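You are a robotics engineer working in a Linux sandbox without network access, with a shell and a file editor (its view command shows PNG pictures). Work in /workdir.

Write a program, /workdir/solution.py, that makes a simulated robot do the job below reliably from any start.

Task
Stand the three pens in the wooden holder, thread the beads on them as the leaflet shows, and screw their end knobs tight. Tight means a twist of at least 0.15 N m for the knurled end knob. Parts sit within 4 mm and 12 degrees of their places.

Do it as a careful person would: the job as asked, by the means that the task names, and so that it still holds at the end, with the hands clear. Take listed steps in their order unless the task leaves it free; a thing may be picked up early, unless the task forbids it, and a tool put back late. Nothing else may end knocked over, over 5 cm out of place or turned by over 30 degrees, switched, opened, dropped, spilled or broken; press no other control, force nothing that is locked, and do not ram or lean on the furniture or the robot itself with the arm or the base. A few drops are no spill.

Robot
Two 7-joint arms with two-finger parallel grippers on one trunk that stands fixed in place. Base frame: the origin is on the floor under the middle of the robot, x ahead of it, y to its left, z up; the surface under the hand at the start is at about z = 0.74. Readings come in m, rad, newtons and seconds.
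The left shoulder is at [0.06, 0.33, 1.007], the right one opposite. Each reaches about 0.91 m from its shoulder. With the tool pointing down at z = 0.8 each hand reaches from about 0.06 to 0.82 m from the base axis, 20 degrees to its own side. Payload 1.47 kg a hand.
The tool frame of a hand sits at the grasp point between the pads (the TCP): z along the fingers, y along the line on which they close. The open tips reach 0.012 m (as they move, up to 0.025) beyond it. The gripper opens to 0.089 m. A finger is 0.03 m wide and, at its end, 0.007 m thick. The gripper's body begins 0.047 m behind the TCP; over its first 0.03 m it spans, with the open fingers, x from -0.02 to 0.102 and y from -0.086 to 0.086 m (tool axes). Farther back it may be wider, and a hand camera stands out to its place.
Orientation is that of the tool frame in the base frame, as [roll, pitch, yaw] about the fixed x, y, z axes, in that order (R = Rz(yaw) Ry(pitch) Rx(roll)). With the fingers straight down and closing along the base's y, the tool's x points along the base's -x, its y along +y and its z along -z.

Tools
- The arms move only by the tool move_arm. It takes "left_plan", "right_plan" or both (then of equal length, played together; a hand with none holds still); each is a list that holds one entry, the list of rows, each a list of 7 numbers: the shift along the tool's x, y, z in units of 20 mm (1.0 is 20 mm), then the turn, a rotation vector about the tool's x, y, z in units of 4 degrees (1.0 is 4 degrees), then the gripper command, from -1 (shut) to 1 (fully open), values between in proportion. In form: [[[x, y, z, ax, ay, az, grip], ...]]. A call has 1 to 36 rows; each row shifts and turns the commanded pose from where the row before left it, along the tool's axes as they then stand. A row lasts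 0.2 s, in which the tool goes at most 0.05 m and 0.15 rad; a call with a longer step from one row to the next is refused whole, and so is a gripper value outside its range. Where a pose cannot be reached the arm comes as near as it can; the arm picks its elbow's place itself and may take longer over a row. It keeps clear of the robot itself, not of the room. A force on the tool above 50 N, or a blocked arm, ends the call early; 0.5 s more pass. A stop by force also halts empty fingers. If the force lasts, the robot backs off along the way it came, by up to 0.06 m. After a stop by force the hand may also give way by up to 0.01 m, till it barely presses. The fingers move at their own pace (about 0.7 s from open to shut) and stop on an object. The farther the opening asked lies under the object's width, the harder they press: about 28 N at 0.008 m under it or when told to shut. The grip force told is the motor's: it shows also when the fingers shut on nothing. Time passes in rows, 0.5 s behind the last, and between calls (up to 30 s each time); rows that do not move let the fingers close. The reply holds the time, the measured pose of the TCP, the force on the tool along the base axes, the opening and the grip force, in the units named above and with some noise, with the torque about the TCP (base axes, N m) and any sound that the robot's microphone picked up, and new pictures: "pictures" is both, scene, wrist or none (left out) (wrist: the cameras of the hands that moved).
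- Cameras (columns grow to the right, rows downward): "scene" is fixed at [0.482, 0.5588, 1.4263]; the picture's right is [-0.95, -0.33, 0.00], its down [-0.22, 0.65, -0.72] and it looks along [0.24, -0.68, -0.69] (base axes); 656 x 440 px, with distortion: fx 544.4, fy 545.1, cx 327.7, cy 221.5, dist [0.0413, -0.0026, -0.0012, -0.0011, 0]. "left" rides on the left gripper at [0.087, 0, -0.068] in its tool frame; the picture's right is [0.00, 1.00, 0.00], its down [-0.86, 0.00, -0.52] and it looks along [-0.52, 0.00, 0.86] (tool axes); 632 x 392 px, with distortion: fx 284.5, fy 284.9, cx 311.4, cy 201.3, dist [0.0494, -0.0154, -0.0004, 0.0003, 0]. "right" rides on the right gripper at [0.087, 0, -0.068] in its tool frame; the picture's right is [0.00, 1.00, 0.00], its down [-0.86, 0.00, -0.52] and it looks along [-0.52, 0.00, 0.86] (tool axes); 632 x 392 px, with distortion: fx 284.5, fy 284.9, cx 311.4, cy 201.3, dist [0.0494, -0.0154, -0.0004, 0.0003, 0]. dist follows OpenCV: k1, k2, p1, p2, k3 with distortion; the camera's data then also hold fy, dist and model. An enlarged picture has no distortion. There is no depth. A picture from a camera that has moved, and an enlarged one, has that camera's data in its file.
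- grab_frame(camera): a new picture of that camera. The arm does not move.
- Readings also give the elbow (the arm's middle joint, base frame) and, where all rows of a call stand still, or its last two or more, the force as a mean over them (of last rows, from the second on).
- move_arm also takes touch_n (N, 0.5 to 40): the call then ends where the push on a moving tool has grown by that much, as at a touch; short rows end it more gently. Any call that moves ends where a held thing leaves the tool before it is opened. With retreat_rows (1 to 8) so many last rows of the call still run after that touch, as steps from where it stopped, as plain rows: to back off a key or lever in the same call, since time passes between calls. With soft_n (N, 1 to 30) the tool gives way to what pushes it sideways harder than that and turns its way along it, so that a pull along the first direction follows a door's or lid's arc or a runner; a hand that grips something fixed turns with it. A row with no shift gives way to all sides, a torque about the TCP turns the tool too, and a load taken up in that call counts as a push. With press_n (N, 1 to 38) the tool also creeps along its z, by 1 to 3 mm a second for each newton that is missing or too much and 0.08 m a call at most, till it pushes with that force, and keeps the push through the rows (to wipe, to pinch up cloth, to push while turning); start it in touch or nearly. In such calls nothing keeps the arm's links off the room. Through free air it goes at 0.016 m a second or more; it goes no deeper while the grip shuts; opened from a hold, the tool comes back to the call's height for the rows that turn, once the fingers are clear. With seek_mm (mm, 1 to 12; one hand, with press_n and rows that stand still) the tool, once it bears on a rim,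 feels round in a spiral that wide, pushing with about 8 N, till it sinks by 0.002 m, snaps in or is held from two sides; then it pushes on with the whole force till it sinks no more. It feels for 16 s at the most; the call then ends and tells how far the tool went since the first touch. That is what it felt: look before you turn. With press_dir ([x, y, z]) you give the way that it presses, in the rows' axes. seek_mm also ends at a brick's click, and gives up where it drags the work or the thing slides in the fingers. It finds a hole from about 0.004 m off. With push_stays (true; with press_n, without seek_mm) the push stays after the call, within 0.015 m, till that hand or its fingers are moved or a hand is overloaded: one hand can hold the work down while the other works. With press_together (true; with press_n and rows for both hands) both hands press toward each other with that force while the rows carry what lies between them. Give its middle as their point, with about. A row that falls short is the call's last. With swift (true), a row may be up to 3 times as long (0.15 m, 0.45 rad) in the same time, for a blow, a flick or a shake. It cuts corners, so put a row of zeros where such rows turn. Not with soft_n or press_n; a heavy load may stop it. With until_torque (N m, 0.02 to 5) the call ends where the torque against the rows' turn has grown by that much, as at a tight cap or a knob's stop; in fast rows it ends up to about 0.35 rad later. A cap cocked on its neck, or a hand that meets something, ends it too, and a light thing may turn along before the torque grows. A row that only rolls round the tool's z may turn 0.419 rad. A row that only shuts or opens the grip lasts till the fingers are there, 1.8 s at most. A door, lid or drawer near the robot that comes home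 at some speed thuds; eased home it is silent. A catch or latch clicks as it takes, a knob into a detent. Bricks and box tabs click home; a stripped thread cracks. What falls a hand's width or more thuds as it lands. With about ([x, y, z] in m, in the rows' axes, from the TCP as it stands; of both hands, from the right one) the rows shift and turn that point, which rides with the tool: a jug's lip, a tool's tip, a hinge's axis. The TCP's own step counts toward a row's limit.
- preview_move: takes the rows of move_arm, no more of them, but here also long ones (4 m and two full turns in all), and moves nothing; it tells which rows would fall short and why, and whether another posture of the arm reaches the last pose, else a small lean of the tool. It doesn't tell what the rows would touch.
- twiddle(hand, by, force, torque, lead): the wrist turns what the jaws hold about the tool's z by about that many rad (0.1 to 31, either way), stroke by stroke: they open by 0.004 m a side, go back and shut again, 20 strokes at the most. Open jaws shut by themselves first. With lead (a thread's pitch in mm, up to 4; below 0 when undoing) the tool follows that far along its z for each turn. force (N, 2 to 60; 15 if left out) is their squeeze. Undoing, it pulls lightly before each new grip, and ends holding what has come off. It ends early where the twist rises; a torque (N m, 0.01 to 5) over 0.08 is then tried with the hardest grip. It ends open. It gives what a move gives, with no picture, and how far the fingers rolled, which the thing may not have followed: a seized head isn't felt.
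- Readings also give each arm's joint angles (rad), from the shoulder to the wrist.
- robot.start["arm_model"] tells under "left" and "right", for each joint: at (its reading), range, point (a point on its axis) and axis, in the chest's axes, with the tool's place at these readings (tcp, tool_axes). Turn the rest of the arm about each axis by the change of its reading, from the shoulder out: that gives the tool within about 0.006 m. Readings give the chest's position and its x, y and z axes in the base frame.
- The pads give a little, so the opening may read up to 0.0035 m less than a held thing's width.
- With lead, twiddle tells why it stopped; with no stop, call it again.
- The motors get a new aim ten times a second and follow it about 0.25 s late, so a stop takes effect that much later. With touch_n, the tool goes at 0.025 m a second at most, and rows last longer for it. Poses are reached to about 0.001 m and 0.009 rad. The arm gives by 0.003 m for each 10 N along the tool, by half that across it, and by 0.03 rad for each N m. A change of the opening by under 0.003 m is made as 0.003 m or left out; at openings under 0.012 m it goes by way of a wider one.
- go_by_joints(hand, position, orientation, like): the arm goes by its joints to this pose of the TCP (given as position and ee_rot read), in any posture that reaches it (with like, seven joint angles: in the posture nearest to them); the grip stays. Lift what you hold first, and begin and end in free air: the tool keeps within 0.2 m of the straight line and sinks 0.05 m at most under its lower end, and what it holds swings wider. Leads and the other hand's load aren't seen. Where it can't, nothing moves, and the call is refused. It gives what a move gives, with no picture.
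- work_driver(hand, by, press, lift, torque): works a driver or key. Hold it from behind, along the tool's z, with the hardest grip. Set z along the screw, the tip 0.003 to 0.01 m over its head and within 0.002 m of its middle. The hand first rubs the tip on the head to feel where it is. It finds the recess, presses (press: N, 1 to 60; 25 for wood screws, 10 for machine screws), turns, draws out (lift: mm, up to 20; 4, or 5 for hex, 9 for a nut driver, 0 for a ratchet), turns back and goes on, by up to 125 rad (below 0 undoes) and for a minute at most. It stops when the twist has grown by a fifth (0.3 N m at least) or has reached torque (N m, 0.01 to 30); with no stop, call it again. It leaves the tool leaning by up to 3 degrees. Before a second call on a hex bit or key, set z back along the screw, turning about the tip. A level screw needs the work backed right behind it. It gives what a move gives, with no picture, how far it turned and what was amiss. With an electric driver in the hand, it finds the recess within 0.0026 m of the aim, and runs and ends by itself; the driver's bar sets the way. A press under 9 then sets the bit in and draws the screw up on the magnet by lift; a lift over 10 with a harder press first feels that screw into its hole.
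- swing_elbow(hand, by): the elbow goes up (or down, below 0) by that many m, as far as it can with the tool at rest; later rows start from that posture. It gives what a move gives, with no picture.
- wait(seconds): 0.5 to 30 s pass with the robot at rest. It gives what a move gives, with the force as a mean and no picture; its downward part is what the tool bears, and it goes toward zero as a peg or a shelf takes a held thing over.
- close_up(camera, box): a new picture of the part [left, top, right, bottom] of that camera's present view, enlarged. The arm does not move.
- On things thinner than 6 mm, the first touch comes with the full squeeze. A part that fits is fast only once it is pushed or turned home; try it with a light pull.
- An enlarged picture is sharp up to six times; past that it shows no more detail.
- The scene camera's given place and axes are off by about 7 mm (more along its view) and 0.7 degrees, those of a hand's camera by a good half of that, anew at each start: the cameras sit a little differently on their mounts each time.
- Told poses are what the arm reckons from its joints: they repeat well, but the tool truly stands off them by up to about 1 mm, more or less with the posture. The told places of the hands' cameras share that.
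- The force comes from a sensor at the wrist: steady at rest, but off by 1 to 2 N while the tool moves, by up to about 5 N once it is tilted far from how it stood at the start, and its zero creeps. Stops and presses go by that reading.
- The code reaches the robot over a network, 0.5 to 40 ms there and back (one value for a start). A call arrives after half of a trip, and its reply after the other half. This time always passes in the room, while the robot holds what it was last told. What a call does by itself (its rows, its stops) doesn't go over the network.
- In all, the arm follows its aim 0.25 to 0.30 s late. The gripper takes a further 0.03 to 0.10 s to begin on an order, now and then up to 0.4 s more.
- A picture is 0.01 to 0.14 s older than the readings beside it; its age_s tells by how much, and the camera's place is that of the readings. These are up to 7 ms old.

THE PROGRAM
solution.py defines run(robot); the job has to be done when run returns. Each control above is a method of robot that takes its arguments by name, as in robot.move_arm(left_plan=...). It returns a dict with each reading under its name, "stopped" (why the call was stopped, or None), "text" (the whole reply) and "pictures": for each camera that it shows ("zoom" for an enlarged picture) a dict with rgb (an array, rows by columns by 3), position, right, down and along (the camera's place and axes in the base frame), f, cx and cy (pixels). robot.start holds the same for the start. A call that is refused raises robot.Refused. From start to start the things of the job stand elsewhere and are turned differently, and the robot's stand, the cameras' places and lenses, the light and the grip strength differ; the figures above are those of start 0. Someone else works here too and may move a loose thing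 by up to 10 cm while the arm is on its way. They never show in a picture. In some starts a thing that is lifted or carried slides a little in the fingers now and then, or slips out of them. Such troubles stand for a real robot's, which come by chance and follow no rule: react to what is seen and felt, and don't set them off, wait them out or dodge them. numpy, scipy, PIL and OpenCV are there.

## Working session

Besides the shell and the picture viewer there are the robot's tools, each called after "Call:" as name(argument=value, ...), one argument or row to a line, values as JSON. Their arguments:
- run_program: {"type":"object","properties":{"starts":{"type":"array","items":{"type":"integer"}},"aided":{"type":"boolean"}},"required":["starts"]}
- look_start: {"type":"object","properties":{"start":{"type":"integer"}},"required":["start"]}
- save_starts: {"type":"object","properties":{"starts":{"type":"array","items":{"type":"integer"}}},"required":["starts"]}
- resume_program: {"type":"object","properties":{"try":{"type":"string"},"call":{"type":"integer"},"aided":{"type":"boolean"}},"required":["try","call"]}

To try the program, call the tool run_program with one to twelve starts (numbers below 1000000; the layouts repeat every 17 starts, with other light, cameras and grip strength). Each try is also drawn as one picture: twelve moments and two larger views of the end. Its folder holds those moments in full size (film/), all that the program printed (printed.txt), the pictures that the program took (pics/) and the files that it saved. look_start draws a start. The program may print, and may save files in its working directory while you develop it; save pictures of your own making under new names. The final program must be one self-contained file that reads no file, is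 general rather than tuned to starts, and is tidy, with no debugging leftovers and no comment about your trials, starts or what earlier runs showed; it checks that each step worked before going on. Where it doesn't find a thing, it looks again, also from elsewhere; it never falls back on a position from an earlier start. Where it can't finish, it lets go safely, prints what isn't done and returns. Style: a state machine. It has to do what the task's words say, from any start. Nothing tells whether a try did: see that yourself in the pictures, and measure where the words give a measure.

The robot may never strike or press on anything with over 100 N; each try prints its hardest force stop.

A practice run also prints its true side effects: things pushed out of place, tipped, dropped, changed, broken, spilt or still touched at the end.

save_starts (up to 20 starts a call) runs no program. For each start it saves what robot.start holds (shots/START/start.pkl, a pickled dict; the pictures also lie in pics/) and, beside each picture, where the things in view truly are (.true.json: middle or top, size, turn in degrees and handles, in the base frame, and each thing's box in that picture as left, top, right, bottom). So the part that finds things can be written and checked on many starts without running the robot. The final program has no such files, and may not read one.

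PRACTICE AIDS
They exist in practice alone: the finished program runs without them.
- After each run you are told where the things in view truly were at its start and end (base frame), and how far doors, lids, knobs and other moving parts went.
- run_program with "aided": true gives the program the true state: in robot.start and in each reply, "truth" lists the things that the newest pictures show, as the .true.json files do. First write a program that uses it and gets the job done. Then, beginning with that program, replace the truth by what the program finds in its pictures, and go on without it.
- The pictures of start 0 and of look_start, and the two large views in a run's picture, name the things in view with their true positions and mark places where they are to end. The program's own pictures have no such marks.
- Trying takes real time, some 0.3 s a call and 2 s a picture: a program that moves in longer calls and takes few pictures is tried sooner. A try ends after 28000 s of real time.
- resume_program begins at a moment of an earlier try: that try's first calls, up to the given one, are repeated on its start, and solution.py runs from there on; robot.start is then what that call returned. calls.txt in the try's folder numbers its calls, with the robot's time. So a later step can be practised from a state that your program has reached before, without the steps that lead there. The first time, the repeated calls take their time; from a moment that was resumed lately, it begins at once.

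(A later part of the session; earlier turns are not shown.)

```bash
cd /workdir && ls runs | tr '\n' ' '; cat dev/harness.py; cat dev/build.py
```

```text
002_start12 003_start4 004_start4 005_start4 006_start4 007_start4 008_start4 009_start4 010_start0 010_start23 010_start46 011_start4 012_start4 013_start4 014_start4 015_start4 016_start4 017_start4 018_start4 019_start4 020_start0 021_start0 021_start12 021_start4 021_start6 022_start0 022_start4 023_start4 024_start4 025_start4 026_start4 027_start0 027_start11 027_start12 027_start13 027_start4 027_start8 028_start11 029_start11 030_start17 030_start18 030_start19 030_start20 030_start22 030_start24 030_start26 030_start27 030_start29 030_start31 030_start32 030_start40 031_start25 031_start27 031_start32 031_start33 031_start40 031_start46 032_start21 033_start20 033_start33 033_start46 034_start21 035_start28 036_start28 037_start1000 037_start1002 037_start1005 037_start1007 037_start1014 037_start1016 038_start12 039_start12 040_start12 041_start12 042_start12 043_start12 044_start12 045_start12 046_start2006 046_start2007 046_start2009 046_start2011 046_start2012 046_start2013 046_start2014 046_start2015 046_start2016 046_start2018 046_start2020 046_start2021 047_start2018 048_start17 048_start18 048_start2018 048_start28 049_start22 049_start29 050_start24 051_start3009 051_start3010 051_start3011 051_start3013 051_start3015 051_start3016 051_start3017 051_start3020 051_start3021 051_start3022 051_start3024 051_start3025 

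# ---- dev recorder
import pickle as _pk, sys as _sys, traceback as _tb
np.set_printoptions(precision=3, suppress=True, linewidth=200)
_out=[]; _print=print
def print(*a):
    t=' '.join(str(x) for x in a); _out.append(t); open('dbg.txt','a').write(t+'\n')
    if t.startswith(('Trouble','Not done','All three','The knob')) or 'Error' in t: _print(t[-600:], '[%s]'%[o for o in _out if o.startswith('==')][-1][3:])
class Rec:
    def __init__(s,robot): s._r=robot; s.start=robot.start; s.Refused=robot.Refused; s.log=[]; s.n=0; s.job=None; s.margin={}; s.snaps={}; s.joints=[]
    def __getattr__(s,name):
        f=getattr(s._r,name)
        def g(**k):
            r=f(**k); s.n+=1
            if s.job:
                fr=_sys._getframe(1); st=[]
                while fr:
                    if isinstance(fr.f_locals.get('self'),Job) and fr.f_code.co_name not in('run','<genexpr>','<listcomp>'): st.append(fr.f_code.co_name)
                    fr=fr.f_back
                tag='/'.join(st[::-1])
                for c,p in (r.get('pictures') or {}).items():
                    h=getattr(s.job,k.get('camera',c),s.job.hand); p=dict(p); p['rgb']=cv2.imencode('.jpg',p['rgb'],[1,97,cv2.IMWRITE_JPEG_SAMPLING_FACTOR,cv2.IMWRITE_JPEG_SAMPLING_FACTOR_444])[1]
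                    P=lambda q: q and (q.p,q.R); part=s.job.part
                    s.log.append(dict(tag=tag,n=s.n,cam=h.name,pic=p,truth=r.get('truth'),fix=P(h.fix),mount=P(h.mount),table=h.table,width=h.width,held=P(h.held),holder=P(s.job.holder),part=part and part.name,pose=part and P(part.pose),hole=part and part.hole))
                for hn in ('left','right'):
                    if hn+'_joint angles' in r:
                        q=np.array(r[hn+'_joint angles']); rg=np.array(s.job.robot_start['arm_model'][hn]['range']); m=np.minimum(q-rg[:,0],rg[:,1]-q)
                        ey=abs(r[hn+'_elbow'][1]); s.joints.append((s.n,tag,name,hn,q,r[hn+'_elbow'],r[hn+'_position'],r['clock']))
                        if ey>s.margin.get(hn+' elbow',(0,))[0]: s.margin[hn+' elbow']=(round(ey,3),s.n,tag)
                        if m.min()<s.margin.get(hn,(9,))[0]: s.margin[hn]=(round(float(m.min()),2),'q%d'%(m.argmin()+1),s.n,tag)
            if r.get('stopped'):
                if 'as was asked' not in r['stopped'] and 'amount asked' not in r['stopped']: print('   [call %d %s stopped: %s]'%(s.n,name,r['stopped']))
            elif 'out of reach' in r['text']: print('   [call %d %s]'%(s.n,[l for l in r['text'].split('\n') if 'out of reach' in l]))
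            for l in r['text'].split('\n'):
                if 'sound' in l.lower() and 'no sound' not in l.lower() and name!='close_up' and name!='grab_frame': print('   [call %d %s]'%(s.n,l[:150]))
            return r
        return g
def _snap(job,state):
    hs=[{k:v for k,v in h.__dict__.items() if k not in('robot','blank','reading')} for h in job.hands]
    def enc(o):
        if isinstance(o,Pose): return ('Pose',o.p,o.R)
        if isinstance(o,View): return None
        if isinstance(o,Turned): return ('Shape',[ROUND,FLOWER,KNOB].index(o))
        if isinstance(o,Hand): return ('Hand',o.name)
        if isinstance(o,Part): return ('Part',o.name)
        if isinstance(o,dict): return {k:enc(v) for k,v in o.items()}
        if isinstance(o,list): return [enc(v) for v in o]
        return o
    return dict(state=state.__name__,hands=enc(hs),parts=[enc(p.__dict__) for p in job.parts],job=enc({k:v for k,v in job.__dict__.items() if k not in('left','right','hands','parts','robot_start') and not callable(v) or isinstance(v,Pose)}))
def _restore(job,sn):
    def dec(o):
        if isinstance(o,tuple) and o and isinstance(o[0],str):
            if o[0]=='Pose': return Pose(o[1],o[2])
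            if o[0]=='Shape': return [ROUND,FLOWER,KNOB][o[1]]
            if o[0]=='Hand': return getattr(job,o[1])
            if o[0]=='Part': return [p for p in job.parts if p.name==o[1]][0]
        if isinstance(o,dict): return {k:dec(v) for k,v in o.items()}
        if isinstance(o,list): return [dec(v) for v in o]
        return o
    for h,d in zip(job.hands,sn['hands']): h.__dict__.update(dec(d))
    by={p.name:p for p in job.parts}; job.parts=[by[d['name']] for d in sn['parts']]
    for p,d in zip(job.parts,sn['parts']): p.__dict__.update(dec(d))
    job.__dict__.update(dec(sn['job'])); return getattr(job,sn['state'])
def run(robot):
    rec=Rec(robot); state=None; now=robot.start
    if RESUME:
        old=_pk.loads(__import__('zlib').decompress(__import__('base64').b64decode(RESUME))); rec.start=old['start']; rec.n=old['n']
        for c in ('left','right'): rec.start['pictures'][c]['rgb']=np.zeros((392,632,3),np.uint8)
    job=Job(rec); job.robot_start=rec.start; rec.job=job
    if RESUME:
        state=_restore(job,old['snap']); job.room=lambda points:0.0
        r=rec.wait(seconds=0.5)
        for h in job.hands: h.reading=r
    def wrapped(name):
        f=getattr(job,name)
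        def g():
            if sum(o.startswith('Trouble') for o in _out)>DEV_TROUBLES or max(h.reading['clock'] for h in job.hands)>DEV_CLOCK: _print('dev stop at',name,job.part and job.part.name); return None
            rec.snaps[rec.n]=_snap(job,f); print('== %d %s %s t=%.0f'%(rec.n,name,job.part.name if job.part else '',max(h.reading['clock'] for h in job.hands))); return f()
        g.__name__=name; return g
    for name in STATES: 
        if hasattr(job,name): setattr(job,name,wrapped(name))
    if state: job.survey=getattr(job,state.__name__)
    try: job.run()
    except Exception: print(_tb.format_exc()[-900:])
    print('margins',rec.margin,'t',max(h.reading['clock'] for h in job.hands))
    _pk.dump(dict(start=rec.start,log=rec.log,snaps=rec.snaps,joints=rec.joints),open('log.pkl','wb'))
STATES='survey find_holder fetch_holder calibrate find_part pick_pen stand_pen feel_for_pen pick_turned thread_bead lay_down start_knob hold_pen run_down tighten_knob recover give_up finish'.split()
def rounded(d): return {str(k):round(v,2) for k,v in sorted(d.items())}
DEV_TROUBLES=7; DEV_CLOCK=1500
def knob_truth(job):
    if not job.robot_start.get('truth') and not RESUME: return ''
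    t=job.left.robot._r.grab_frame(camera='left').get('truth') or []; job.left.robot.n+=1; ax=job.on_axis(job.part,0)
    return [(int(x['yaw']),x['centre'][2]) for x in t if norm(np.array(x['centre'][:2])-ax[:2])<0.012 and x['name'][:4]=='knur']
"""build.py final | dev [run call] [extra.py]"""
import sys,os,re,pickle,zlib,base64
os.chdir('/workdir')
src=''.join(open('dev/'+f).read() for f in sorted(os.listdir('dev')) if re.match(r'p\d_.*\.py$',f))
a=sys.argv[1:]
if a[0]=='final': src=''.join(l for l in src.splitlines(True) if '#DBG' not in l)
if a[0]=='dev':
    extra=[x for x in a if x.endswith('.py')]; a=[x for x in a if x not in extra]
    src+=open('dev/harness.py').read()
    res=''
    if len(a)>1:
        d=pickle.load(open(f'runs/{a[1]}/log.pkl','rb')); n=int(a[2]); st=dict(d['start']); st.pop('truth',None)
        st['pictures']={c:{k:v for k,v in st['pictures'][c].items() if k!='rgb'} for c in ('left','right')}
        res=base64.b64encode(zlib.compress(pickle.dumps(dict(start=st,n=n,snap=d['snaps'][n])))).decode()
    src+=f'RESUME={res!r}\n'
    for x in extra: src+=open(x).read()
open('solution.py','w').write(src); compile(src,'solution.py','exec'); print(len(src.split('\n')),'lines')
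```

```bash
cd /workdir && for r in 014 015 016; do echo == $r; cat runs/${r}_start4/printed.txt | cut -c1-420 | tail -25; ls runs/${r}_start4; done; ls runs/051_start3013; grep -n twiddle -B8 -A8 runs/016_start4/*.py 2>/dev/null | head -80
```

```text
== 014
== 299 screw_knob knob of the pink pen t=437
   holder moved 0.5216469315103486
   rod [-1.039  2.648  0.003] 0.88 {'top': 0.71, 'edge': 0.97, 'rod': 0.92}
   held [-0.402  0.191 18.043] [-0.433  0.191  0.475] [ 0.036 -0.005 -0.999] {'flat': 0.88, 'shoulder': 0.69, 'rim': 0.82} 0.0139
   miss [ 0.225 -0.501  2.951]
   [call 305 move_arm stopped: stopped in row 9 (left hand): the force on the tool changed by as much as was asked; the commanded pose now lies on the row's line, as far along as the tool got]
touch [ 1.225 -0.401 -3.049] az 30.7 F [0.6, -0.7, 0.8] T [-0.07, 0.1, 0.0] w 0.0137 27.7 t 446.1 stopped in row 9 (left hand): the force on the tool changed by as much as was asked; the commanded pose now lies on the row's line, as far along as the tool got
wait [ 1.325  0.099 -2.949] az 30.7 F [0.6, -1.3, 0.5] T [-0.11, 0.12, 0.0] w 0.0137 27.4 t 447.1 None
   held [-0.155  0.131 17.975] [ 0.247 -0.059 -0.067] [ 0.086 -0.013 -0.996] {'flat': 0.86, 'shoulder': 0.87, 'rim': 0.9} 0.0137
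turn [ 0.925 -0.901 -3.149] az -3.5 F [0.9, -1.8, 3.5] T [-0.12, 0.1, 0.01] w 0.0139 28.4 t 449.1 None
turn [ 0.825 -0.501 -3.249] az -37.9 F [0.2, -1.6, 3.4] T [-0.13, 0.09, 0.01] w 0.0139 27.7 t 451.1 None
turn [ 0.825 -0.301 -3.249] az -72.5 F [0.1, -0.4, 3.8] T [-0.05, 0.13, 0.01] w 0.0139 28.1 t 453.0 None
   held [-0.479  0.02  17.962] [-0.324 -0.111 -0.014] [ 0.019 -0.034 -0.999] {'flat': 0.88, 'shoulder': 0.63, 'rim': 0.81} 0.0139
twiddle [ 0.325 -0.801 -4.349] az 116.0 F [0.5, -0.4, -0.1] T [0.04, 0.07, 0.01] w 0.0216 0.0 t 460.9 None
['fingers rolled: 3.002', 'strokes: 2']
   held [ 0.43   0.735 17.117] [ 0.909  0.715 -0.844] [ 0.045  0.025 -0.999] {'flat': 0.88, 'shoulder': 0.56, 'rim': 0.65} 0.0216
twiddle [-0.375 -1.901 -4.549] az 123.8 F [0.6, 0.0, 0.3] T [-0.02, 0.09, 0.0] w 0.0221 0.0 t 482.7 None
['fingers rolled: 3.002', 'strokes: 3']
   held [-2.455  0.434 17.33 ] [-2.885 -0.301  0.213] [ 0.025  0.018 -1.   ] {'flat': 0.85, 'shoulder': 0.51, 'rim': 0.65} 0.0221
twiddle [ 0.125 -1.501 -5.049] az 132.0 F [0.7, -0.1, 0.2] T [0.0, 0.11, 0.0] w 0.0221 0.1 t 503.6 None
['fingers rolled: 3.002', 'strokes: 3']
   held [-1.278  0.242 16.901] [ 1.177 -0.192 -0.429] [ 0.035  0.02  -0.999] {'flat': 0.82, 'shoulder': 0.46, 'rim': 0.66} 0.0221
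margins {'left': (0.31, 'q7', 312, 'screw_knob'), 'right': (0.72, 'q4', 299, '')}
calls.txt
film
film.png
log.pkl
pics
printed.txt
solution.py
== 015
   holder moved 0.49704973547009396
   rod [-1.069  2.566  0.004] 0.88 {'edge': 0.97, 'rod': 0.93, 'top': 0.69}
   held [-0.394  0.204 18.032] [-0.425  0.204  0.464] [ 0.036 -0.004 -0.999] {'flat': 0.88, 'shoulder': 0.75, 'rim': 0.81} 0.0139
   miss [ 0.447 -0.233  2.661]
   [call 305 move_arm stopped: stopped in row 9 (left hand): the force on the tool changed by as much as was asked; the commanded pose now lies on the row's line, as far along as the tool got]
touch [ 0.947 -0.533 -2.939] az 30.9 F [0.4, -0.2, 0.9] T [-0.05, 0.14, 0.01] w 0.0137 27.7 t 446.1 stopped in row 9 (left hand): the force on the tool changed by as much as was asked; the commanded pose now lies on the row's line, as far along as the tool got
twiddle [ 0.647  2.067 -4.539] az -224.5 F [0.9, -0.1, 0.2] T [0.0, 0.12, 0.01] w 0.0216 0.1 t 507.9 None
['fingers rolled: 20.595', 'strokes: 7'] ['stopped', 'text', 'fingers rolled', 'strokes', 'truth', 'pictures']
n(state and getattr(job,state.__name__))
         ~~~~~~~^^^^^^^^^^^^^^^^^^^^^^^^^^^^^^^^^^^^^^^
  File "solution.py", line 886, in run
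    state = state()
  File "solution.py", line 1357, in g
    rec.snaps[rec.n]=_snap(job,f); print('== %d %s %s t=%.0f'%(rec.n,name,job.part.name if job.part else '',job.hand.reading['clock'])); return f()
                                                                                                                                                ~^^
  File "solution.py", line 1382, in screw_knob
    tr()
    ~~^^
  File "solution.py", line 1374, in tr
    v=hand.robot.grab_frame(camera='scene')
  File "solution.py", line 1306, in g
    h=getattr(s.job,k.get('camera',c)); p=dict(p); p['rgb']=cv2.imencode('.jpg',p['rgb'],[1,97,cv2.IMWRITE_JPEG_SAMPLING_FACTOR,cv2.IMWRITE_JPEG_SAMPLING_FACTOR_444])[1]
AttributeError: 'Job' object has no attribute 'scene'

margins {'left': (0.02, 'q7', 306, 'screw_knob'), 'right': (0.72, 'q4', 299, '')}
calls.txt
film
film.png
log.pkl
pics
printed.txt
solution.py
== 016
== 299 screw_knob knob of the pink pen t=437
   holder moved 0.4914329730449952
   rod [-1.078  2.6    0.004] 0.86 {'top': 0.68, 'rod': 0.93, 'edge': 0.97}
   held [-0.407  0.203 18.044] [-0.439  0.203  0.476] [ 0.037 -0.004 -0.999] {'rim': 0.8, 'shoulder': 0.76, 'flat': 0.88} 0.0139
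   miss [ 0.587 -0.043  2.449]
   [call 305 move_arm stopped: stopped in row 10 (left hand): the force on the tool changed by as much as was asked; the commanded pose now lies on the row's line, as far along as the tool got]
touch [ 0.787 -0.743 -2.951] az 30.9 F [0.7, -0.2, 0.8] T [-0.04, 0.16, 0.01] w 0.0137 28.0 t 446.2 stopped in row 10 (left hand): the force on the tool changed by as much as was asked; the commanded pose now lies on the row's line, as far along as the tool got
twiddle [-1.213  0.757 -5.451] az -224.9 F [0.8, -0.1, 0.1] T [0.0, 0.11, 0.01] w 0.0216 0.1 t 507.8 None
['fingers rolled: 20.595', 'strokes: 7']
     {'name': 'wooden pen holder', 'centre': [0.419, 0.021, 0.761], 'yaw': 28.0, 'tilt': 0, 'foot_top_z': [0.74, 0.782]}
     {'name': 'knurled end knob', 'centre': [0.371, -0.008, 0.89], 'yaw': 55.0, 'tilt': 2, 'foot_top_z': [0.881, 0.898]}
   held [-3.973  0.672 17.803] [-3.565  0.469 -0.241] [ 0.013  0.009 -1.   ] {'rim': 0.57, 'shoulder': 0.48, 'flat': 0.85} 0.0216
twiddle [-2.113  2.257 -7.851] az -184.9 F [0.8, 0.2, 0.1] T [-0.05, 0.12, 0.0] w 0.0221 0.1 t 564.6 None
['fingers rolled: 14.992', 'strokes: 6']
     {'name': 'wooden pen holder', 'centre': [0.419, 0.021, 0.761], 'yaw': 28.0, 'tilt': 0, 'foot_top_z': [0.74, 0.782]}
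     {'name': 'knurled end knob', 'centre': [0.368, -0.006, 0.888], 'yaw': -79.0, 'tilt': 1, 'foot_top_z': [0.88, 0.896]}
   held [-2.438  0.299 17.057] [ 1.535 -0.374 -0.747] [ 0.018  0.014 -1.   ] {'rim': 0.63, 'shoulder': 0.44, 'flat': 0.86} 0.0221
   [call 312 twiddle stopped: it turns too hard, or the strokes slip, at about 0.14 N m]
twiddle [-1.813  2.557 -7.951] az -177.4 F [1.1, 0.0, 0.5] T [-0.02, 0.17, 0.0] w 0.0216 0.1 t 589.6 it turns too hard, or the strokes slip, at about 0.14 N m
['fingers rolled: 2.793', 'strokes: 3', 'stopped: it turns too hard, or the strokes slip, at about 0.14 N m']
     {'name': 'wooden pen holder', 'centre': [0.419, 0.021, 0.761], 'yaw': 28.0, 'tilt': 0, 'foot_top_z': [0.74, 0.782]}
     {'name': 'knurled end knob', 'centre': [0.37, -0.006, 0.888], 'yaw': 96.0, 'tilt': 0, 'foot_top_z': [0.88, 0.896]}
   held [-3.096 -0.161 16.847] [-0.658 -0.46  -0.21 ] [ 0.017  0.01  -1.   ] {'rim': 0.62, 'shoulder': 0.44, 'flat': 0.77} 0.0216
margins {'left': (0.02, 'q7', 306, 'screw_knob'), 'right': (0.72, 'q4', 300, 'screw_knob/bring_over_rod/travel')}
calls.txt
film
film.png
log.pkl
pics
printed.txt
solution.py
calls.txt
film
film.png
pics
printed.txt
solution.py
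1372-        print(tag,(hand.pose.p-touching.p)/MM,'az',round(hand.azimuth(hand.pose)/DEG,1),'F',hand.read('contact_force'),'T',hand.read('ft_torque'),'w',hand.width,hand.read('grasp_force'),'t',r['clock'],r['stopped'])
1373-    def tr():
1374-        v=hand.robot.grab_frame(camera='scene')
1375-        for t in v.get('truth',[]):
1376-            if 'holder' in t['name'] or 'knob' in t['name'] and t['centre'][2]>0.8: print('    ',{k:x for k,x in t.items() if k not in('box','size')})
1377-    stopped = hand.move(touching.shifted(-8 * MM * UP), step=0.001, settle=0, touch_n=3)
1378-    rep('touch')
1379-    for k in range(3):
1380:        hand.call('twiddle',hand='left',by=31.0 if k==0 else 15,lead=0.5,torque=0.22)
1381:        rep('twiddle'); print([l for l in hand.reading['text'].split('\n') if not l.startswith(('left_','right_','chest','clock'))])
1382-        tr()
1383-        try: self.measure_turned(hand,part)
1384-        except Trouble as e: print(e)
1385-    return None
1386-Job.screw_knob=screw_knob
```

```bash
cd /workdir && for r in 014 015 016; do echo == $r; grep -i -n "twid\|rolled\|tight\|torque\|knob" runs/${r}_start4/dbg.txt | cut -c1-400 | tail -22; done
```

```text
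== 014
== 015
== 016grep: runs/014_start4/dbg.txt: No such file or directory
grep: runs/015_start4/dbg.txt: No such file or directory
grep: runs/016_start4/dbg.txt: No such file or directory
```

```bash
cd /workdir && for r in 017 018 019; do echo == $r; cat runs/${r}_start4/printed.txt | cut -c1-170 | tail -42; done
```

```text
== 017
== 299 screw_knob knob of the pink pen t=437
   holder moved 0.4914329730449952
   rod [-1.079  2.595  0.004] 0.86 {'rod': 0.93, 'top': 0.68, 'edge': 0.97}
   held [-0.389  0.207 18.026] [-0.42   0.207  0.458] [ 0.037 -0.004 -0.999] {'flat': 0.88, 'rim': 0.8, 'shoulder': 0.75} 0.0139
   miss [ 0.504 -0.734  3.067]
   [call 305 move_arm stopped: stopped in row 7 (left hand): the force on the tool changed by as much as was asked; the commanded pose now lies on the row's line, as far 
touch [ 1.  -0.1 -0.6] az 30.9 F [0.8, -0.2, 0.6] T [0.01, 0.12, 0.01] w 0.0139 27.7 t 446 stopped in row 7 (left hand): the force on the tool changed 
stroke 4.0 [ 0.7 -0.  -0.4] az -198.2 F [0.8, -0.7, -0.1] T [0.08, 0.1, 0.0] w 0.0139 27.4 t 449 
stroke 9.2 [ 1.3 -2.2 -0.3] az -197.8 F [0.4, -0.4, 0.2] T [0.05, 0.04, 0.0] w 0.0 22.0 t 459 
stroke 14.5 [ 0.6 -2.3 -1.5] az -197.8 F [0.5, 0.0, 0.0] T [-0.01, 0.07, 0.0] w 0.0 22.9 t 469 
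stroke 19.7 [ 0.5 -2.8 -1.7] az -197.9 F [0.6, 0.1, 0.0] T [-0.01, 0.1, -0.01] w 0.0 22.3 t 479 
stroke 25.0 [ 1.  -2.7 -1.9] az -197.6 F [0.3, -0.3, 2.5] T [0.04, 0.07, 0.0] w 0.0 21.9 t 489 
stroke 30.2 [ 1.7 -2.4 -2. ] az -197.7 F [0.7, 0.1, 2.5] T [-0.03, 0.1, 0.0] w 0.0 21.9 t 500 
   [call 336 move_arm stopped: stopped in row 27 (left hand): the held thing left the tool; the commanded pose is now the measured one]
stroke 34.2 [ 1.6 -3.1 -1.8] az -127.0 F [0.9, -0.1, 2.3] T [0.01, 0.13, 0.0] w 0.0 22.5 t 512 stopped in row 27 (left hand): the held thing left the tool;
     [('wooden', [0.42, 0.017, 0.761], 31.0), ('pink b', [0.372, -0.011, 0.816], -90.0)]
   held [ 0.219 -4.781 17.979] [ 0.608 -4.987 -0.047] [ 0.055 -0.032 -0.998] {'flat': 0.08, 'rim': 0.26, 'shoulder': 0.16} 0.024
e and getattr(job,state.__name__))
         ~~~~~~~^^^^^^^^^^^^^^^^^^^^^^^^^^^^^^^^^^^^^^^
  File "solution.py", line 886, in run
    state = state()
  File "solution.py", line 1357, in g
    rec.snaps[rec.n]=_snap(job,f); print('== %d %s %s t=%.0f'%(rec.n,name,job.part.name if job.part else '',job.hand.reading['clock'])); return f()
                                                                                                                                                ~^^
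  File "solution.py", line 1394, in screw_knob
    hand.grip(0.024); hand.go(at(100*DEG)); self.measure_turned(hand,part); hand.grip(0); rep('regrip')
                                            ~~~~~~~~~~~~~~~~~~~^^^^^^^^^^^
  File "solution.py", line 1223, in measure_turned
    raise Trouble(f'the {part.name} is no longer in the fingers')
<run_path>.Trouble: the knob of the pink pen is no longer in the fingers

margins {'left': (0.35, 'q7', 308, 'screw_knob'), 'right': (0.72, 'q4', 331, 'screw_knob')}
== 018
== 299 screw_knob knob of the pink pen t=437
   holder moved 0.4469861378066063
   rod [-0.894  2.707  0.004] 0.87 {'top': 0.7, 'edge': 0.97, 'rod': 0.95}
   held [ 0.768  0.154 17.035] [ 0.9    0.149 16.89 ] [ 0.8  0.  17.1] [ 0.018 -0.005 -1.   ] 0.84 0.0139
   miss [ 0.738 -0.573  2.896]
   [call 305 move_arm stopped: stopped in row 6 (left hand): the force on the tool changed by as much as was asked; the commanded pose now lies on the row's line, as far 
touch [ 0.8 -0.5 -1.9] az 30.7 F [0.6, -0.5, 0.4] T [-0.06, 0.14, 0.0] w 0.0137 28.1 t 446 stopped in row 6 (left hand): the force on the tool changed 
margins {'left': (0.98, 'q4', 305, 'screw_knob'), 'right': (0.72, 'q4', 299, '')}
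== 019
== 299 screw_knob knob of the pink pen t=437
   holder moved 0.4469861378066063
   rod [-0.899  2.703  0.004] 0.86 {'top': 0.7, 'edge': 0.97, 'rod': 0.94}
   held [ 0.766  0.154 17.036] [ 0.888  0.15  16.904] [ 0.8  0.  17.1] [ 0.018 -0.005 -1.   ] 0.84 0.0139
   miss [ 0.741 -0.569  2.894]
   [call 305 move_arm stopped: stopped in row 8 (left hand): the force on the tool changed by as much as was asked; the commanded pose now lies on the row's line, as far 
touch [ 0.9 -0.8 -1.9] az 30.7 F [0.6, -0.1, 0.7] T [-0.02, 0.14, 0.0] w 0.0137 28.1 t 446 stopped in row 8 (left hand): the force on the tool changed 
stroke 4.0 [ 0.4 -0.4 -1.9] az -197.8 F [0.4, -1.1, 0.2] T [-0.13, 0.11, 0.01] w 0.0139 28.3 t 450 
stroke 9.2 [ 2.  -1.  -2.8] az -197.5 F [0.3, -0.1, 0.0] T [0.02, 0.12, 0.02] w 0.0137 28.1 t 461 
stroke 14.5 [ 1.5 -2.2 -2.5] az -197.7 F [0.9, 0.5, 0.4] T [0.12, 0.05, 0.0] w 0.0139 28.1 t 472 
stroke 19.7 [ 1.9 -1.3 -3.1] az -197.5 F [0.3, 0.9, 0.0] T [0.04, 0.07, 0.01] w 0.0137 28.6 t 483 
stroke 24.9 [ 1.7 -2.1 -3.9] az -197.5 F [0.7, 0.6, 0.2] T [0.08, 0.07, 0.02] w 0.0137 27.8 t 494 
stroke 30.2 [ 2.  -2.1 -3.9] az -197.5 F [0.7, 0.4, 0.1] T [0.14, 0.12, 0.01] w 0.0137 27.7 t 504 
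stroke 35.4 [ 1.7 -1.8 -4.6] az -197.5 F [0.6, 0.1, 0.3] T [0.0, 0.08, 0.01] w 0.0139 27.5 t 520 
   [call 341 move_arm stopped: stopped in row 16 (left hand): the torque grew by the amount asked; the commanded pose is now the measured one]
stroke 37.7 [ 1.6 -2.  -5.4] az -28.8 F [0.5, 0.3, 0.0] T [0.03, 0.11, 0.02] w 0.0137 27.8 t 532 stopped in row 16 (left hand): the torque grew by the amount
     [('wooden', [0.419, 0.018, 0.761], 30.0), ('pink b', [0.371, -0.011, 0.816], -96.0), ('knurle', [0.371, -0.011, 0.888], 142.0)]
   held [-0.921 -0.081 17.008] [-1.24  -0.071 17.35 ] [ 0.766  0.154 17.036] [ 0.017 -0.001 -1.   ] 0.74 0.0236
regrip [ 2.3 -1.6 -5.3] az 52.4 F [0.8, -0.3, 0.1] T [0.03, 0.12, 0.01] w 0.0139 27.6 t 538 
r [ 2.4 -1.6 -5.3] az 48.7 F [0.6, 0.5, 0.5] T [-0.06, 0.09, 0.04] w 0.0139 28.0 t 538 
r [ 2.3 -1.5 -5.3] az 44.6 F [0.4, 0.1, 0.4] T [0.01, 0.12, 0.04] w 0.0139 27.7 t 539 
r [ 2.5 -1.8 -5.3] az 40.5 F [0.4, 0.5, 0.4] T [0.01, 0.1, 0.05] w 0.0139 27.7 t 540 
r [ 2.5 -1.8 -5.3] az 36.5 F [0.9, 0.4, 0.6] T [0.01, 0.13, 0.05] w 0.0139 27.9 t 541 
r [ 2.4 -1.7 -5.3] az 32.8 F [0.9, 0.5, 0.3] T [0.0, 0.12, 0.05] w 0.0139 27.9 t 541 
r [ 2.5 -1.5 -5.3] az 28.5 F [0.5, 0.6, 0.0] T [-0.05, 0.08, 0.07] w 0.0139 28.1 t 542 
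r [ 2.1 -1.7 -5.3] az 24.6 F [1.8, 0.9, 0.4] T [0.11, 0.04, 0.07] w 0.0139 28.3 t 543 
r [ 2.1 -1.7 -5.3] az 20.5 F [1.6, 0.7, 0.3] T [-0.02, 0.14, 0.07] w 0.0139 28.0 t 544 
r [ 2.2 -1.6 -5.3] az 16.5 F [1.5, 0.9, 0.0] T [-0.03, 0.11, 0.07] w 0.0139 28.2 t 544 
r [ 2.4 -1.4 -5.3] az 12.6 F [1.2, 0.4, 0.3] T [0.03, 0.11, 0.09] w 0.0139 27.9 t 545 
r [ 2.4 -1.9 -5.3] az 8.7 F [0.8, 1.8, 0.7] T [0.09, 0.12, 0.09] w 0.0139 28.0 t 546 
r [ 2.2 -2.  -5.3] az 4.5 F [1.0, 0.2, 0.2] T [0.0, 0.12, 0.1] w 0.0139 28.1 t 547 
r [ 2.  -1.9 -5.2] az 0.6 F [0.4, 0.1, 0.4] T [0.08, 0.13, 0.1] w 0.0139 27.4 t 547 
r [ 1.6 -1.5 -5. ] az -3.4 F [0.1, 0.4, 0.0] T [0.06, 0.14, 0.1] w 0.0139 27.6 t 548 
r [ 1.5 -1.3 -4.9] az -7.6 F [0.4, 0.8, 0.3] T [0.09, 0.13, 0.1] w 0.0137 27.3 t 549 
r [ 1.5 -1.6 -4.7] az -11.4 F [0.2, 0.3, 0.4] T [0.0, 0.06, 0.1] w 0.0137 28.2 t 550 
     [('wooden', [0.421, 0.014, 0.761], 26.0), ('pink b', [0.37, -0.011, 0.817], -115.0), ('knurle', [0.37, -0.011, 0.888], 88.0)]
open [ 1.7 -1.9 -4.9] az -11.6 F [0.8, -0.2, 0.1] T [0.02, 0.12, 0.0] w 0.024 0.0 t 550 
margins {'left': (0.36, 'q7', 340, 'screw_knob'), 'right': (0.72, 'q4', 326, 'screw_knob')}
```

```bash
cd /workdir && for r in 023 024 025 026; do echo == $r; cat runs/${r}_start4/dbg.txt runs/${r}_start4/printed.txt 2>/dev/null | cut -c1-190 | tail -36; done
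```

```text
== 023
== 422 tighten_knob knob of the pink pen t=631
   threaded [-0.126 -2.2    0.835] {'flat': 0.96, 'rim': 0.88, 'shoulder': 0.66}
margins {'left elbow': (0.18, 453, 'tighten_knob'), 'left': (0.88, 'q2', 424, 'tighten_knob/take_knob'), 'right elbow': (0.417, 422, ''), 'right': (0.26, 'q7', 427, 'tighten_knob')} t 653.2
grip az 92.6 T 0.0 -0.15 F [1.4, 0.3, 0.2] w 0.0137 0.012 27.6 [('pink', -103.0), ('whit', -34.0), ('red ', -1.0), ('yell', -16.0), ('knur', 117.0)]
A az 80.6 T 0.09 -0.24 F [1.5, 0.4, 0.4] w 0.0137 0.012 28.1 [('pink', -103.0), ('whit', -35.0), ('red ', -2.0), ('yell', -16.0), ('knur', 106.0)]
A az 68.8 T 0.09 -0.23 F [0.9, -0.1, 0.4] w 0.0137 0.012 28.4 [('pink', -103.0), ('whit', -35.0), ('red ', -2.0), ('yell', -16.0), ('knur', 104.0)]
A az 56.9 T 0.1 -0.3 F [1.0, 0.0, 0.2] w 0.0137 0.012 28.0 [('pink', -104.0), ('whit', -35.0), ('red ', -2.0), ('yell', -17.0), ('knur', 99.0)]
A az 44.8 T 0.11 -0.29 F [0.7, 0.2, -0.1] w 0.0139 0.012 27.5 [('pink', -104.0), ('whit', -35.0), ('red ', -2.0), ('yell', -17.0), ('knur', 97.0)]
A az 32.7 T 0.1 -0.28 F [1.9, -0.7, -0.1] w 0.0139 0.012 28.1 [('pink', -104.0), ('whit', -35.0), ('red ', -3.0), ('yell', -17.0), ('knur', 91.0)]
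A az 20.7 T 0.11 -0.28 F [1.3, -0.3, 0.1] w 0.0139 0.012 27.5 [('pink', -104.0), ('whit', -35.0), ('red ', -3.0), ('yell', -18.0), ('knur', 87.0)]
A az 8.6 T 0.1 -0.25 F [1.4, 0.1, -0.4] w 0.0137 0.012 27.8 [('pink', -104.0), ('whit', -35.0), ('red ', -3.0), ('yell', -18.0), ('knur', 87.0)]
A az -3.5 T 0.11 -0.3 F [1.0, -0.2, 0.3] w 0.0139 0.012 27.1 [('pink', -104.0), ('whit', -35.0), ('red ', -3.0), ('yell', -18.0), ('knur', 87.0)]
A az -15.2 T 0.12 -0.34 F [1.2, -0.3, 0.0] w 0.0137 0.012 28.0 [('pink', -104.0), ('whit', -36.0), ('red ', -3.0), ('yell', -18.0), ('knur', 86.0)]
A az -27.4 T 0.11 -0.3 F [1.2, 0.3, 0.3] w 0.0139 0.012 28.2 [('pink', -104.0), ('whit', -36.0), ('red ', -4.0), ('yell', -19.0), ('knur', 85.0)]
A az -39.5 T 0.09 -0.23 F [1.1, 0.1, 0.3] w 0.0137 0.012 27.5 [('pink', -104.0), ('whit', -36.0), ('red ', -4.0), ('yell', -19.0), ('knur', 85.0)]
A az -51.5 T 0.12 -0.34 F [1.4, -0.3, -0.1] w 0.0137 0.012 27.9 [('pink', -104.0), ('whit', -36.0), ('red ', -4.0), ('yell', -19.0), ('knur', 84.0)]
A az -63.0 T 0.1 -0.28 F [0.8, 0.5, 0.3] w 0.0137 0.012 27.7 [('pink', -104.0), ('whit', -36.0), ('red ', -4.0), ('yell', -19.0), ('knur', 84.0)]
A az -75.5 T 0.12 -0.29 F [1.3, 0.0, 0.3] w 0.0137 0.012 27.8 [('pink', -104.0), ('whit', -36.0), ('red ', -4.0), ('yell', -20.0), ('knur', 83.0)]
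wait az -75.6 T 0.02 -0.24 F [1.3, -0.2, 0.2] w 0.0137 0.012 27.6 [('pink', -104.0), ('whit', -36.0), ('red ', -4.0), ('yell', -20.0), ('knur', 83.0)]
open az -75.6 T 0.0 -0.18 F [1.1, 0.1, 0.0] w 0.024 0.012 0.1 [('pink', -104.0), ('whit', -36.0), ('red ', -4.0), ('yell', -20.0), ('knur', 83.0)]
== 024
== 422 tighten_knob knob of the pink pen t=631
   threaded [-0.022 -2.305  0.837] {'flat': 0.94, 'rim': 0.88, 'shoulder': 0.74}
margins {'left elbow': (0.2, 494, 'tighten_knob/trial'), 'left': (0.87, 'q2', 532, 'tighten_knob/trial'), 'right elbow': (0.42, 505, 'tighten_knob/trial'), 'right': (0.24, 'q7', 505, 'tighte
[-103, 117]
T 0.06 step 0.03 dz 0 turned 0 STOP (-0.05, 0.0137, 0.0) [-103, 116]
T 0.09 step 0.03 dz 0 turned 3 STOP (-0.07, 0.0137, 0.2) [-103, 113]
T 0.12 step 0.03 dz 0 turned 11 STOP (-0.09, 0.0137, 0.1) [-104, 103]
T 0.14 step 0.03 dz 0 turned 7 STOP (-0.09, 0.0137, 0.3) [-104, 95]
T 0.16 step 0.03 dz 0 turned 40 - (0.1, 0.0139, 0.0) [-104, 89]
T 0.18 step 0.03 dz 0 turned 40 - (0.07, 0.0137, 0.3) [-105, 86]
T 0.16 step 0.12 dz 0 turned 23 STOP (-0.05, 0.0137, 0.2) [-105, 85]
T 0.18 step 0.12 dz 0 turned 90 - (0.08, 0.0137, 0.4) [-105, 83]
T 0.2 step 0.12 dz 0 turned 90 - (0.07, 0.0137, 0.3) [-105, 81]
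T 0.16 step 0.4 dz 0 turned 21 STOP (-0.09, 0.0137, -0.3) [-105, 85]
T 0.18 step 0.4 dz 0 turned 28 STOP (-0.04, 0.0137, 0.0) [-106, 79]
T 0.2 step 0.4 dz 0 turned 180 - (0.09, 0.0137, -0.1) [-106, 75]
T 0.22 step 0.4 dz 0 turned 180 - (0.04, 0.0137, 0.1) [-106, 73]
T 0.25 step 0.4 dz 0 turned 180 - (0.07, 0.0137, -0.2) [-106, 72]
T 0.2 step 0.4 dz -1.5 turned 180 - (0.03, 0.0139, -0.3) [-106, 3]
T 0.2 step 0.4 dz -3 turned 180 - (0.12, 0.0137, 0.4) [-106, -161]
T 0.2 step 0.4 dz 2 turned 180 - (0.09, 0.0139, 0.0) [-106, -161]
T 0.2 step 0.4 dz 4 turned 180 - (0.13, 0.0139, 0.1) [-106, -161]
== 025
== 422 tighten_knob knob of the pink pen t=631
   threaded [-0.021 -2.289  0.853] {'flat': 0.95, 'rim': 0.88, 'shoulder': 0.72}
margins {'left elbow': (0.16, 494, 'tighten_knob/trial'), 'left': (0.86, 'q2', 444, 'tighten_knob/trial'), 'right elbow': (0.418, 490, 'tighten_knob/trial/take_knob'), 'right': (0.26, 'q7', 
[-103, -1, -16, 117]
T 0.09 step 0.04 dz -3 (0.01, 0.4, np.float64(14.2)) turned 60 - (0.02, 0.0137, 0.3) [-104, -11, -26, 58]
T 0.12 step 0.04 dz -3 (0.0, 1.3, np.float64(14.3)) turned 60 - (0.05, 0.0137, 0.0) [-104, -20, -35, -2]
T 0.14 step 0.04 dz -3 (0.0, 0.3, np.float64(14.2)) turned 60 - (0.05, 0.0137, 0.8) [-104, -35, -49, -60]
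T 0.16 step 0.04 dz -3 (0.0, 0.2, np.float64(14.3)) turned 60 - (0.06, 0.0137, 0.4) [-104, -46, -61, -112]
T 0.18 step 0.04 dz -3 (0.0, 0.2, np.float64(14.3)) turned 60 - (0.05, 0.0137, 0.2) [-104, -58, -75, -158]
T 0.2 step 0.04 dz -3 (0.01, -0.2, np.float64(13.9)) turned 60 - (0.13, 0.0137, 0.3) [-105, -69, -86, -178]
T 0.16 step 0.12 dz -3 (0.0, -0.3, np.float64(13.9)) turned 16 STOP (-0.03, 0.0137, 0.4) [-105, -69, -86, -177]
T 0.18 step 0.12 dz -3 (-0.02, -0.2, np.float64(14.1)) turned 60 - (0.14, 0.0137, 0.3) [-105, -70, -87, -178]
T 0.2 step 0.12 dz -3 (0.01, -0.2, np.float64(14.1)) turned 60 - (0.14, 0.0137, -0.2) [-105, -70, -87, -178]
T 0.1 step 0.06 dz 0 (-0.01, 0.0, np.float64(16.0)) turned -1 STOP (0.08, 0.0137, 0.2) [-105, -70, -87, -178]
T 0.14 step 0.06 dz 0 (0.03, -0.2, np.float64(16.9)) turned -17 STOP (0.07, 0.0137, -0.3) [-104, -70, -87, -177]
T 0.17 step 0.06 dz 0 (0.02, -0.1, np.float64(17.0)) turned -40 - (-0.08, 0.0137, 0.0) [-104, -69, -86, -176]
T 0.1 step 0.06 dz -3 (0.02, 0.0, np.float64(13.6)) turned -1 STOP (0.07, 0.0137, 0.4) [-104, -69, -86, -175]
T 0.14 step 0.06 dz -3 (0.01, 0.0, np.float64(13.7)) turned -40 - (-0.06, 0.0137, 0.1) [-104, -62, -78, -140]
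T 0.17 step 0.06 dz -3 (-0.01, 0.0, np.float64(14.1)) turned -40 - (-0.05, 0.0137, 0.2) [-104, -56, -72, -100]
== 026
deep T 0.5 step 0.12 dz -3 turned 100 - (0.04, 0.0137) [-104, -7, -22, -22]
bead T 0.03 step 0.06 dz -13 turned 1 STOP (-0.05, 0.0192) [-104, -7, -22, -22]
bead T 0.06 step 0.06 dz -13 turned 0 STOP (-0.05, 0.0192) [-104, -8, -23, -23]
knob T 0.1 step 0.06 dz 1 turned 1 STOP (-0.09, 0.0137) [-105, -8, -24, -23]
knob T 0.14 step 0.06 dz 1 turned 30 - (0.1, 0.0137) [-105, -8, -24, -23]
undo T 0.1 step 0.06 dz 1 turned -1 STOP (0.11, 0.0137) [-105, -8, -24, -23]
undo T 0.5 step 0.4 dz 1 turned -100 - (-0.1, 0.0139) [-104, -8, -23, -22]
deep T 0.5 step 0.2 dz -3 turned 200 - (0.12, 0.0139) [-104, -14, -30, -177]
deep T 0.5 step 0.2 dz -3 turned 100 - (0.12, 0.0137) [-105, -14, -30, -177]
bead T 0.03 step 0.06 dz -13 turned 0 STOP (-0.06, 0.0187) [-105, -15, -30, -177]
bead T 0.06 step 0.06 dz -13 turned 1 STOP (-0.05, 0.0187) [-105, -15, -30, -177]
bead T 0.1 step 0.06 dz -13 turned 0 STOP (-0.06, 0.0187) [-105, -15, -31, -177]
undo T 0.5 step 0.4 dz 1 turned -100 - (-0.12, 0.0139) [-104, -14, -30, -176]
04, -0.0001, 0.9068]
left_ee_rot: [3.14, 0.0, 1.958]
left_contact_force: [1.1, -0.1, -0.2]
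left_mean force: [1.49, -0.1, -0.28]
left_ft_torque: [0.0, 0.15, 0.0]
left_grip_width: 0.0281
left_grasp_force: 0.0
left_joint angles: [-0.935, -1.173, 1.349, 2.129, 1.117, 1.534, 1.998]
left_elbow: [-0.056, 0.086, 1.131]
right_position: [0.3643, -0.0105, 0.8147]
right_ee_rot: [-3.142, -1.428, 1.845]
right_contact_force: [-1.2, -0.6, 1.8]
right_mean force: [-1.52, -0.44, 1.86]
right_ft_torque: [-0.3, -0.12, -0.19]
right_grip_width: 0.012
right_grasp_force: 28.2
right_joint angles: [2.583, -0.754, -2.321, 2.363, 1.213, 0.972, -2.787]
right_elbow: [0.273, -0.4171, 1.1959]
left joints allow a turn about the tool's z of: [6.283, -0.698]
chest position: [-0.0, -0.0001, 1.0069]
chest axes: [[1.0, 0.0, 0.0], [0.0, 1.0, 0.0], [0.0, 0.0, 1.0]]
hardest press of base, trunk or arm so far: 38 N
stops so far: 1
```

```bash
cd /workdir && sed -n 395,500p runs/051_start3013/calls.txt | cut -c1-150 | paste - - - | column -t -s$'\t' | cut -c1-220; cat runs/051_start3013/printed.txt; cat dev/x3.py | head -60
```

```text
Trouble: the knob of the pink pen is not where it was.
Not done: the full twist of the knob of the pink pen, on which the fingers slip.
def _pen(job):
    r=job.left.robot._r.grab_frame(camera='left'); T={x['name']:x for x in r['truth']}; job.left.robot.n+=1
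    p=T.get(job.part.colour+' bead pen'); H=T['wooden pen holder']
    return round((p['foot_top_z'][0]-PEN_SEATED)/MM),round(wrap(p['yaw']-H['yaw'],60)),p['tilt']
def stand_pen(self):
    hand, part = self.hand, self.part
    depth = HOLDER_TOP - PEN_SEATED
    waiting, azimuth = self.beside_hole(part)
    self.come_sideways(hand, waiting, azimuth)
    self.track_holder(hand)
    hand.go(Pose(waiting, self.seated_pen_pose(hand).R))
    self.measure_pen(hand, part)
    hand.go(self.seated_pen_pose(hand).shifted(UP * (depth + 0.018)))
    self.measure_pen(hand, part)
    home=self.seated_pen_pose(hand)
    for spin,off,opening,rs in TRIALS:
        ax=upright(self.on_axis(part,0))
        seated=(ax*upright([0,0,0],spin*DEG)*ax.inverse()*home).shifted(np.array(off)*MM)
        hand.go(seated.shifted(UP * 0.029), step=0.01)
        hand.go(seated.shifted(UP * 0.025), step=0.003)
        out=[spin,off,opening,_pen(self)]
        hand.grip(opening*MM); t=_pen(self); out+=['loose',t]
        base=hand.aim
        for r in rs:
            if t[0]<10: break
            hand.go(*[base.shifted(abs(r)*MM*heading(a*np.sign(r))) for a in np.arange(0,2*np.pi+.1,np.pi/4)],base); t=_pen(self); out+=[r,t]
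        _print(*out)
        if t[0]>=10: 
            hand.look(); return None
        hand.go(home.shifted(UP*0.025),home,step=0.006)
        hand.grip(0)
        hand.go(home.shifted(UP*0.031),step=0.006); home=home.shifted(UP*0.002)
        home=home.shifted(-UP*0.002); hand.held=hand.held
    return None
Job.stand_pen=stand_pen
TRIALS=[(0,[0,1.5,0],17,(3,)*4),(6,[1.5,0,0],17,(3,)*4),(-10,[0,-1.5,0],17,(3,)*4),(15,[1,1,0],17,(3,)*4),(20,[-1,1,0],17,(3,)*4),(-15,[-2,0,0],17,(3,)*4),(25,[0,0,0],17,(-3,)*5),(30,[0,0,0],17,(3,)*5),(30,[1,-1,0],17,(4,)*5)]bash: column: command not found
```

```bash
cd /workdir && grep -h "stroke" runs/04[3-9]*/dbg.txt runs/050*/dbg.txt runs/037*/dbg.txt 2>/dev/null | grep " 0.16 " | cut -c1-200 | head -70
```

```text
(no output)
```

```bash
cd /workdir && sed -n 400,495p runs/051_start3013/calls.txt | cut -c1-60 | paste - - - - ; grep -l "stroke" runs/*/dbg.txt | tail -30
```

```text
400 512.9 s close_up	401 514.5 s move_arm	402 517.0 s move_arm	403 517.0 s close_up
404 523.4 s move_arm	405 524.3 s move_arm	406 525.7 s move_arm	407 525.7 s close_up
408 527.5 s move_arm	409 530.0 s go_by_joints	410 533.5 s move_arm	411 535.7 s move_arm
412 535.7 s grab_frame	413 538.5 s move_arm	414 540.8 s move_arm	415 542.0 s move_arm
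416 546.9 s move_arm	417 546.9 s close_up	418 549.1 s move_arm	419 550.0 s move_arm
420 554.6 s move_arm	421 555.5 s move_arm	422 559.0 s move_arm	423 560.0 s move_arm
424 560.9 s move_arm	425 565.5 s move_arm	426 566.4 s move_arm	427 569.8 s move_arm
428 570.7 s move_arm	429 571.6 s move_arm	430 575.4 s move_arm	431 576.3 s move_arm
432 579.9 s move_arm	433 580.8 s move_arm	434 582.0 s move_arm	435 587.0 s move_arm
436 587.9 s move_arm	437 591.3 s move_arm	438 592.2 s move_arm	439 593.4 s move_arm
440 597.5 s move_arm	441 598.4 s move_arm	442 601.8 s move_arm	443 602.7 s move_arm
444 603.9 s move_arm	445 608.4 s move_arm	446 609.4 s move_arm	447 612.7 s move_arm
448 613.6 s move_arm	449 614.6 s move_arm	450 618.1 s move_arm	451 619.1 s move_arm
452 621.6 s move_arm	453 622.6 s move_arm	454 623.5 s move_arm	455 628.9 s move_arm
456 629.8 s move_arm	457 633.1 s move_arm	458 634.1 s move_arm	459 635.0 s move_arm
460 636.8 s move_arm	461 637.7 s move_arm	462 639.1 s move_arm	463 640.0 s move_arm
464 641.1 s move_arm	465 642.3 s move_arm	466 643.2 s move_arm	467 644.2 s move_arm
468 645.1 s move_arm	469 646.0 s move_arm	470 650.3 s move_arm	471 651.2 s move_arm
472 654.8 s move_arm	473 655.7 s move_arm	474 656.9 s move_arm	475 661.8 s move_arm
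476 662.7 s move_arm	477 666.1 s move_arm	478 667.0 s move_arm	479 668.2 s move_arm
480 673.5 s move_arm	481 674.4 s move_arm	482 677.8 s move_arm	483 678.7 s move_arm
484 679.7 s move_arm	485 680.6 s move_arm	486 681.6 s move_arm	487 683.3 s move_arm
488 684.6 s move_arm	489 688.8 s go_by_joints	490 689.7 s move_arm	491 691.6 s move_arm
492 693.4 s move_arm	493 696.5 s move_arm	494 699.2 s move_arm	495 701.7 s go_by_joints
runs/022_start0/dbg.txt
runs/022_start4/dbg.txt
runs/027_start11/dbg.txt
runs/027_start4/dbg.txt
runs/027_start8/dbg.txt
runs/030_start17/dbg.txt
runs/030_start18/dbg.txt
runs/030_start19/dbg.txt
runs/030_start20/dbg.txt
runs/030_start22/dbg.txt
runs/030_start24/dbg.txt
runs/030_start26/dbg.txt
runs/030_start27/dbg.txt
runs/030_start29/dbg.txt
runs/030_start31/dbg.txt
runs/031_start25/dbg.txt
runs/031_start27/dbg.txt
runs/031_start32/dbg.txt
runs/031_start33/dbg.txt
runs/031_start40/dbg.txt
runs/031_start46/dbg.txt
runs/034_start21/dbg.txt
runs/035_start28/dbg.txt
runs/036_start28/dbg.txt
runs/038_start12/dbg.txt
```

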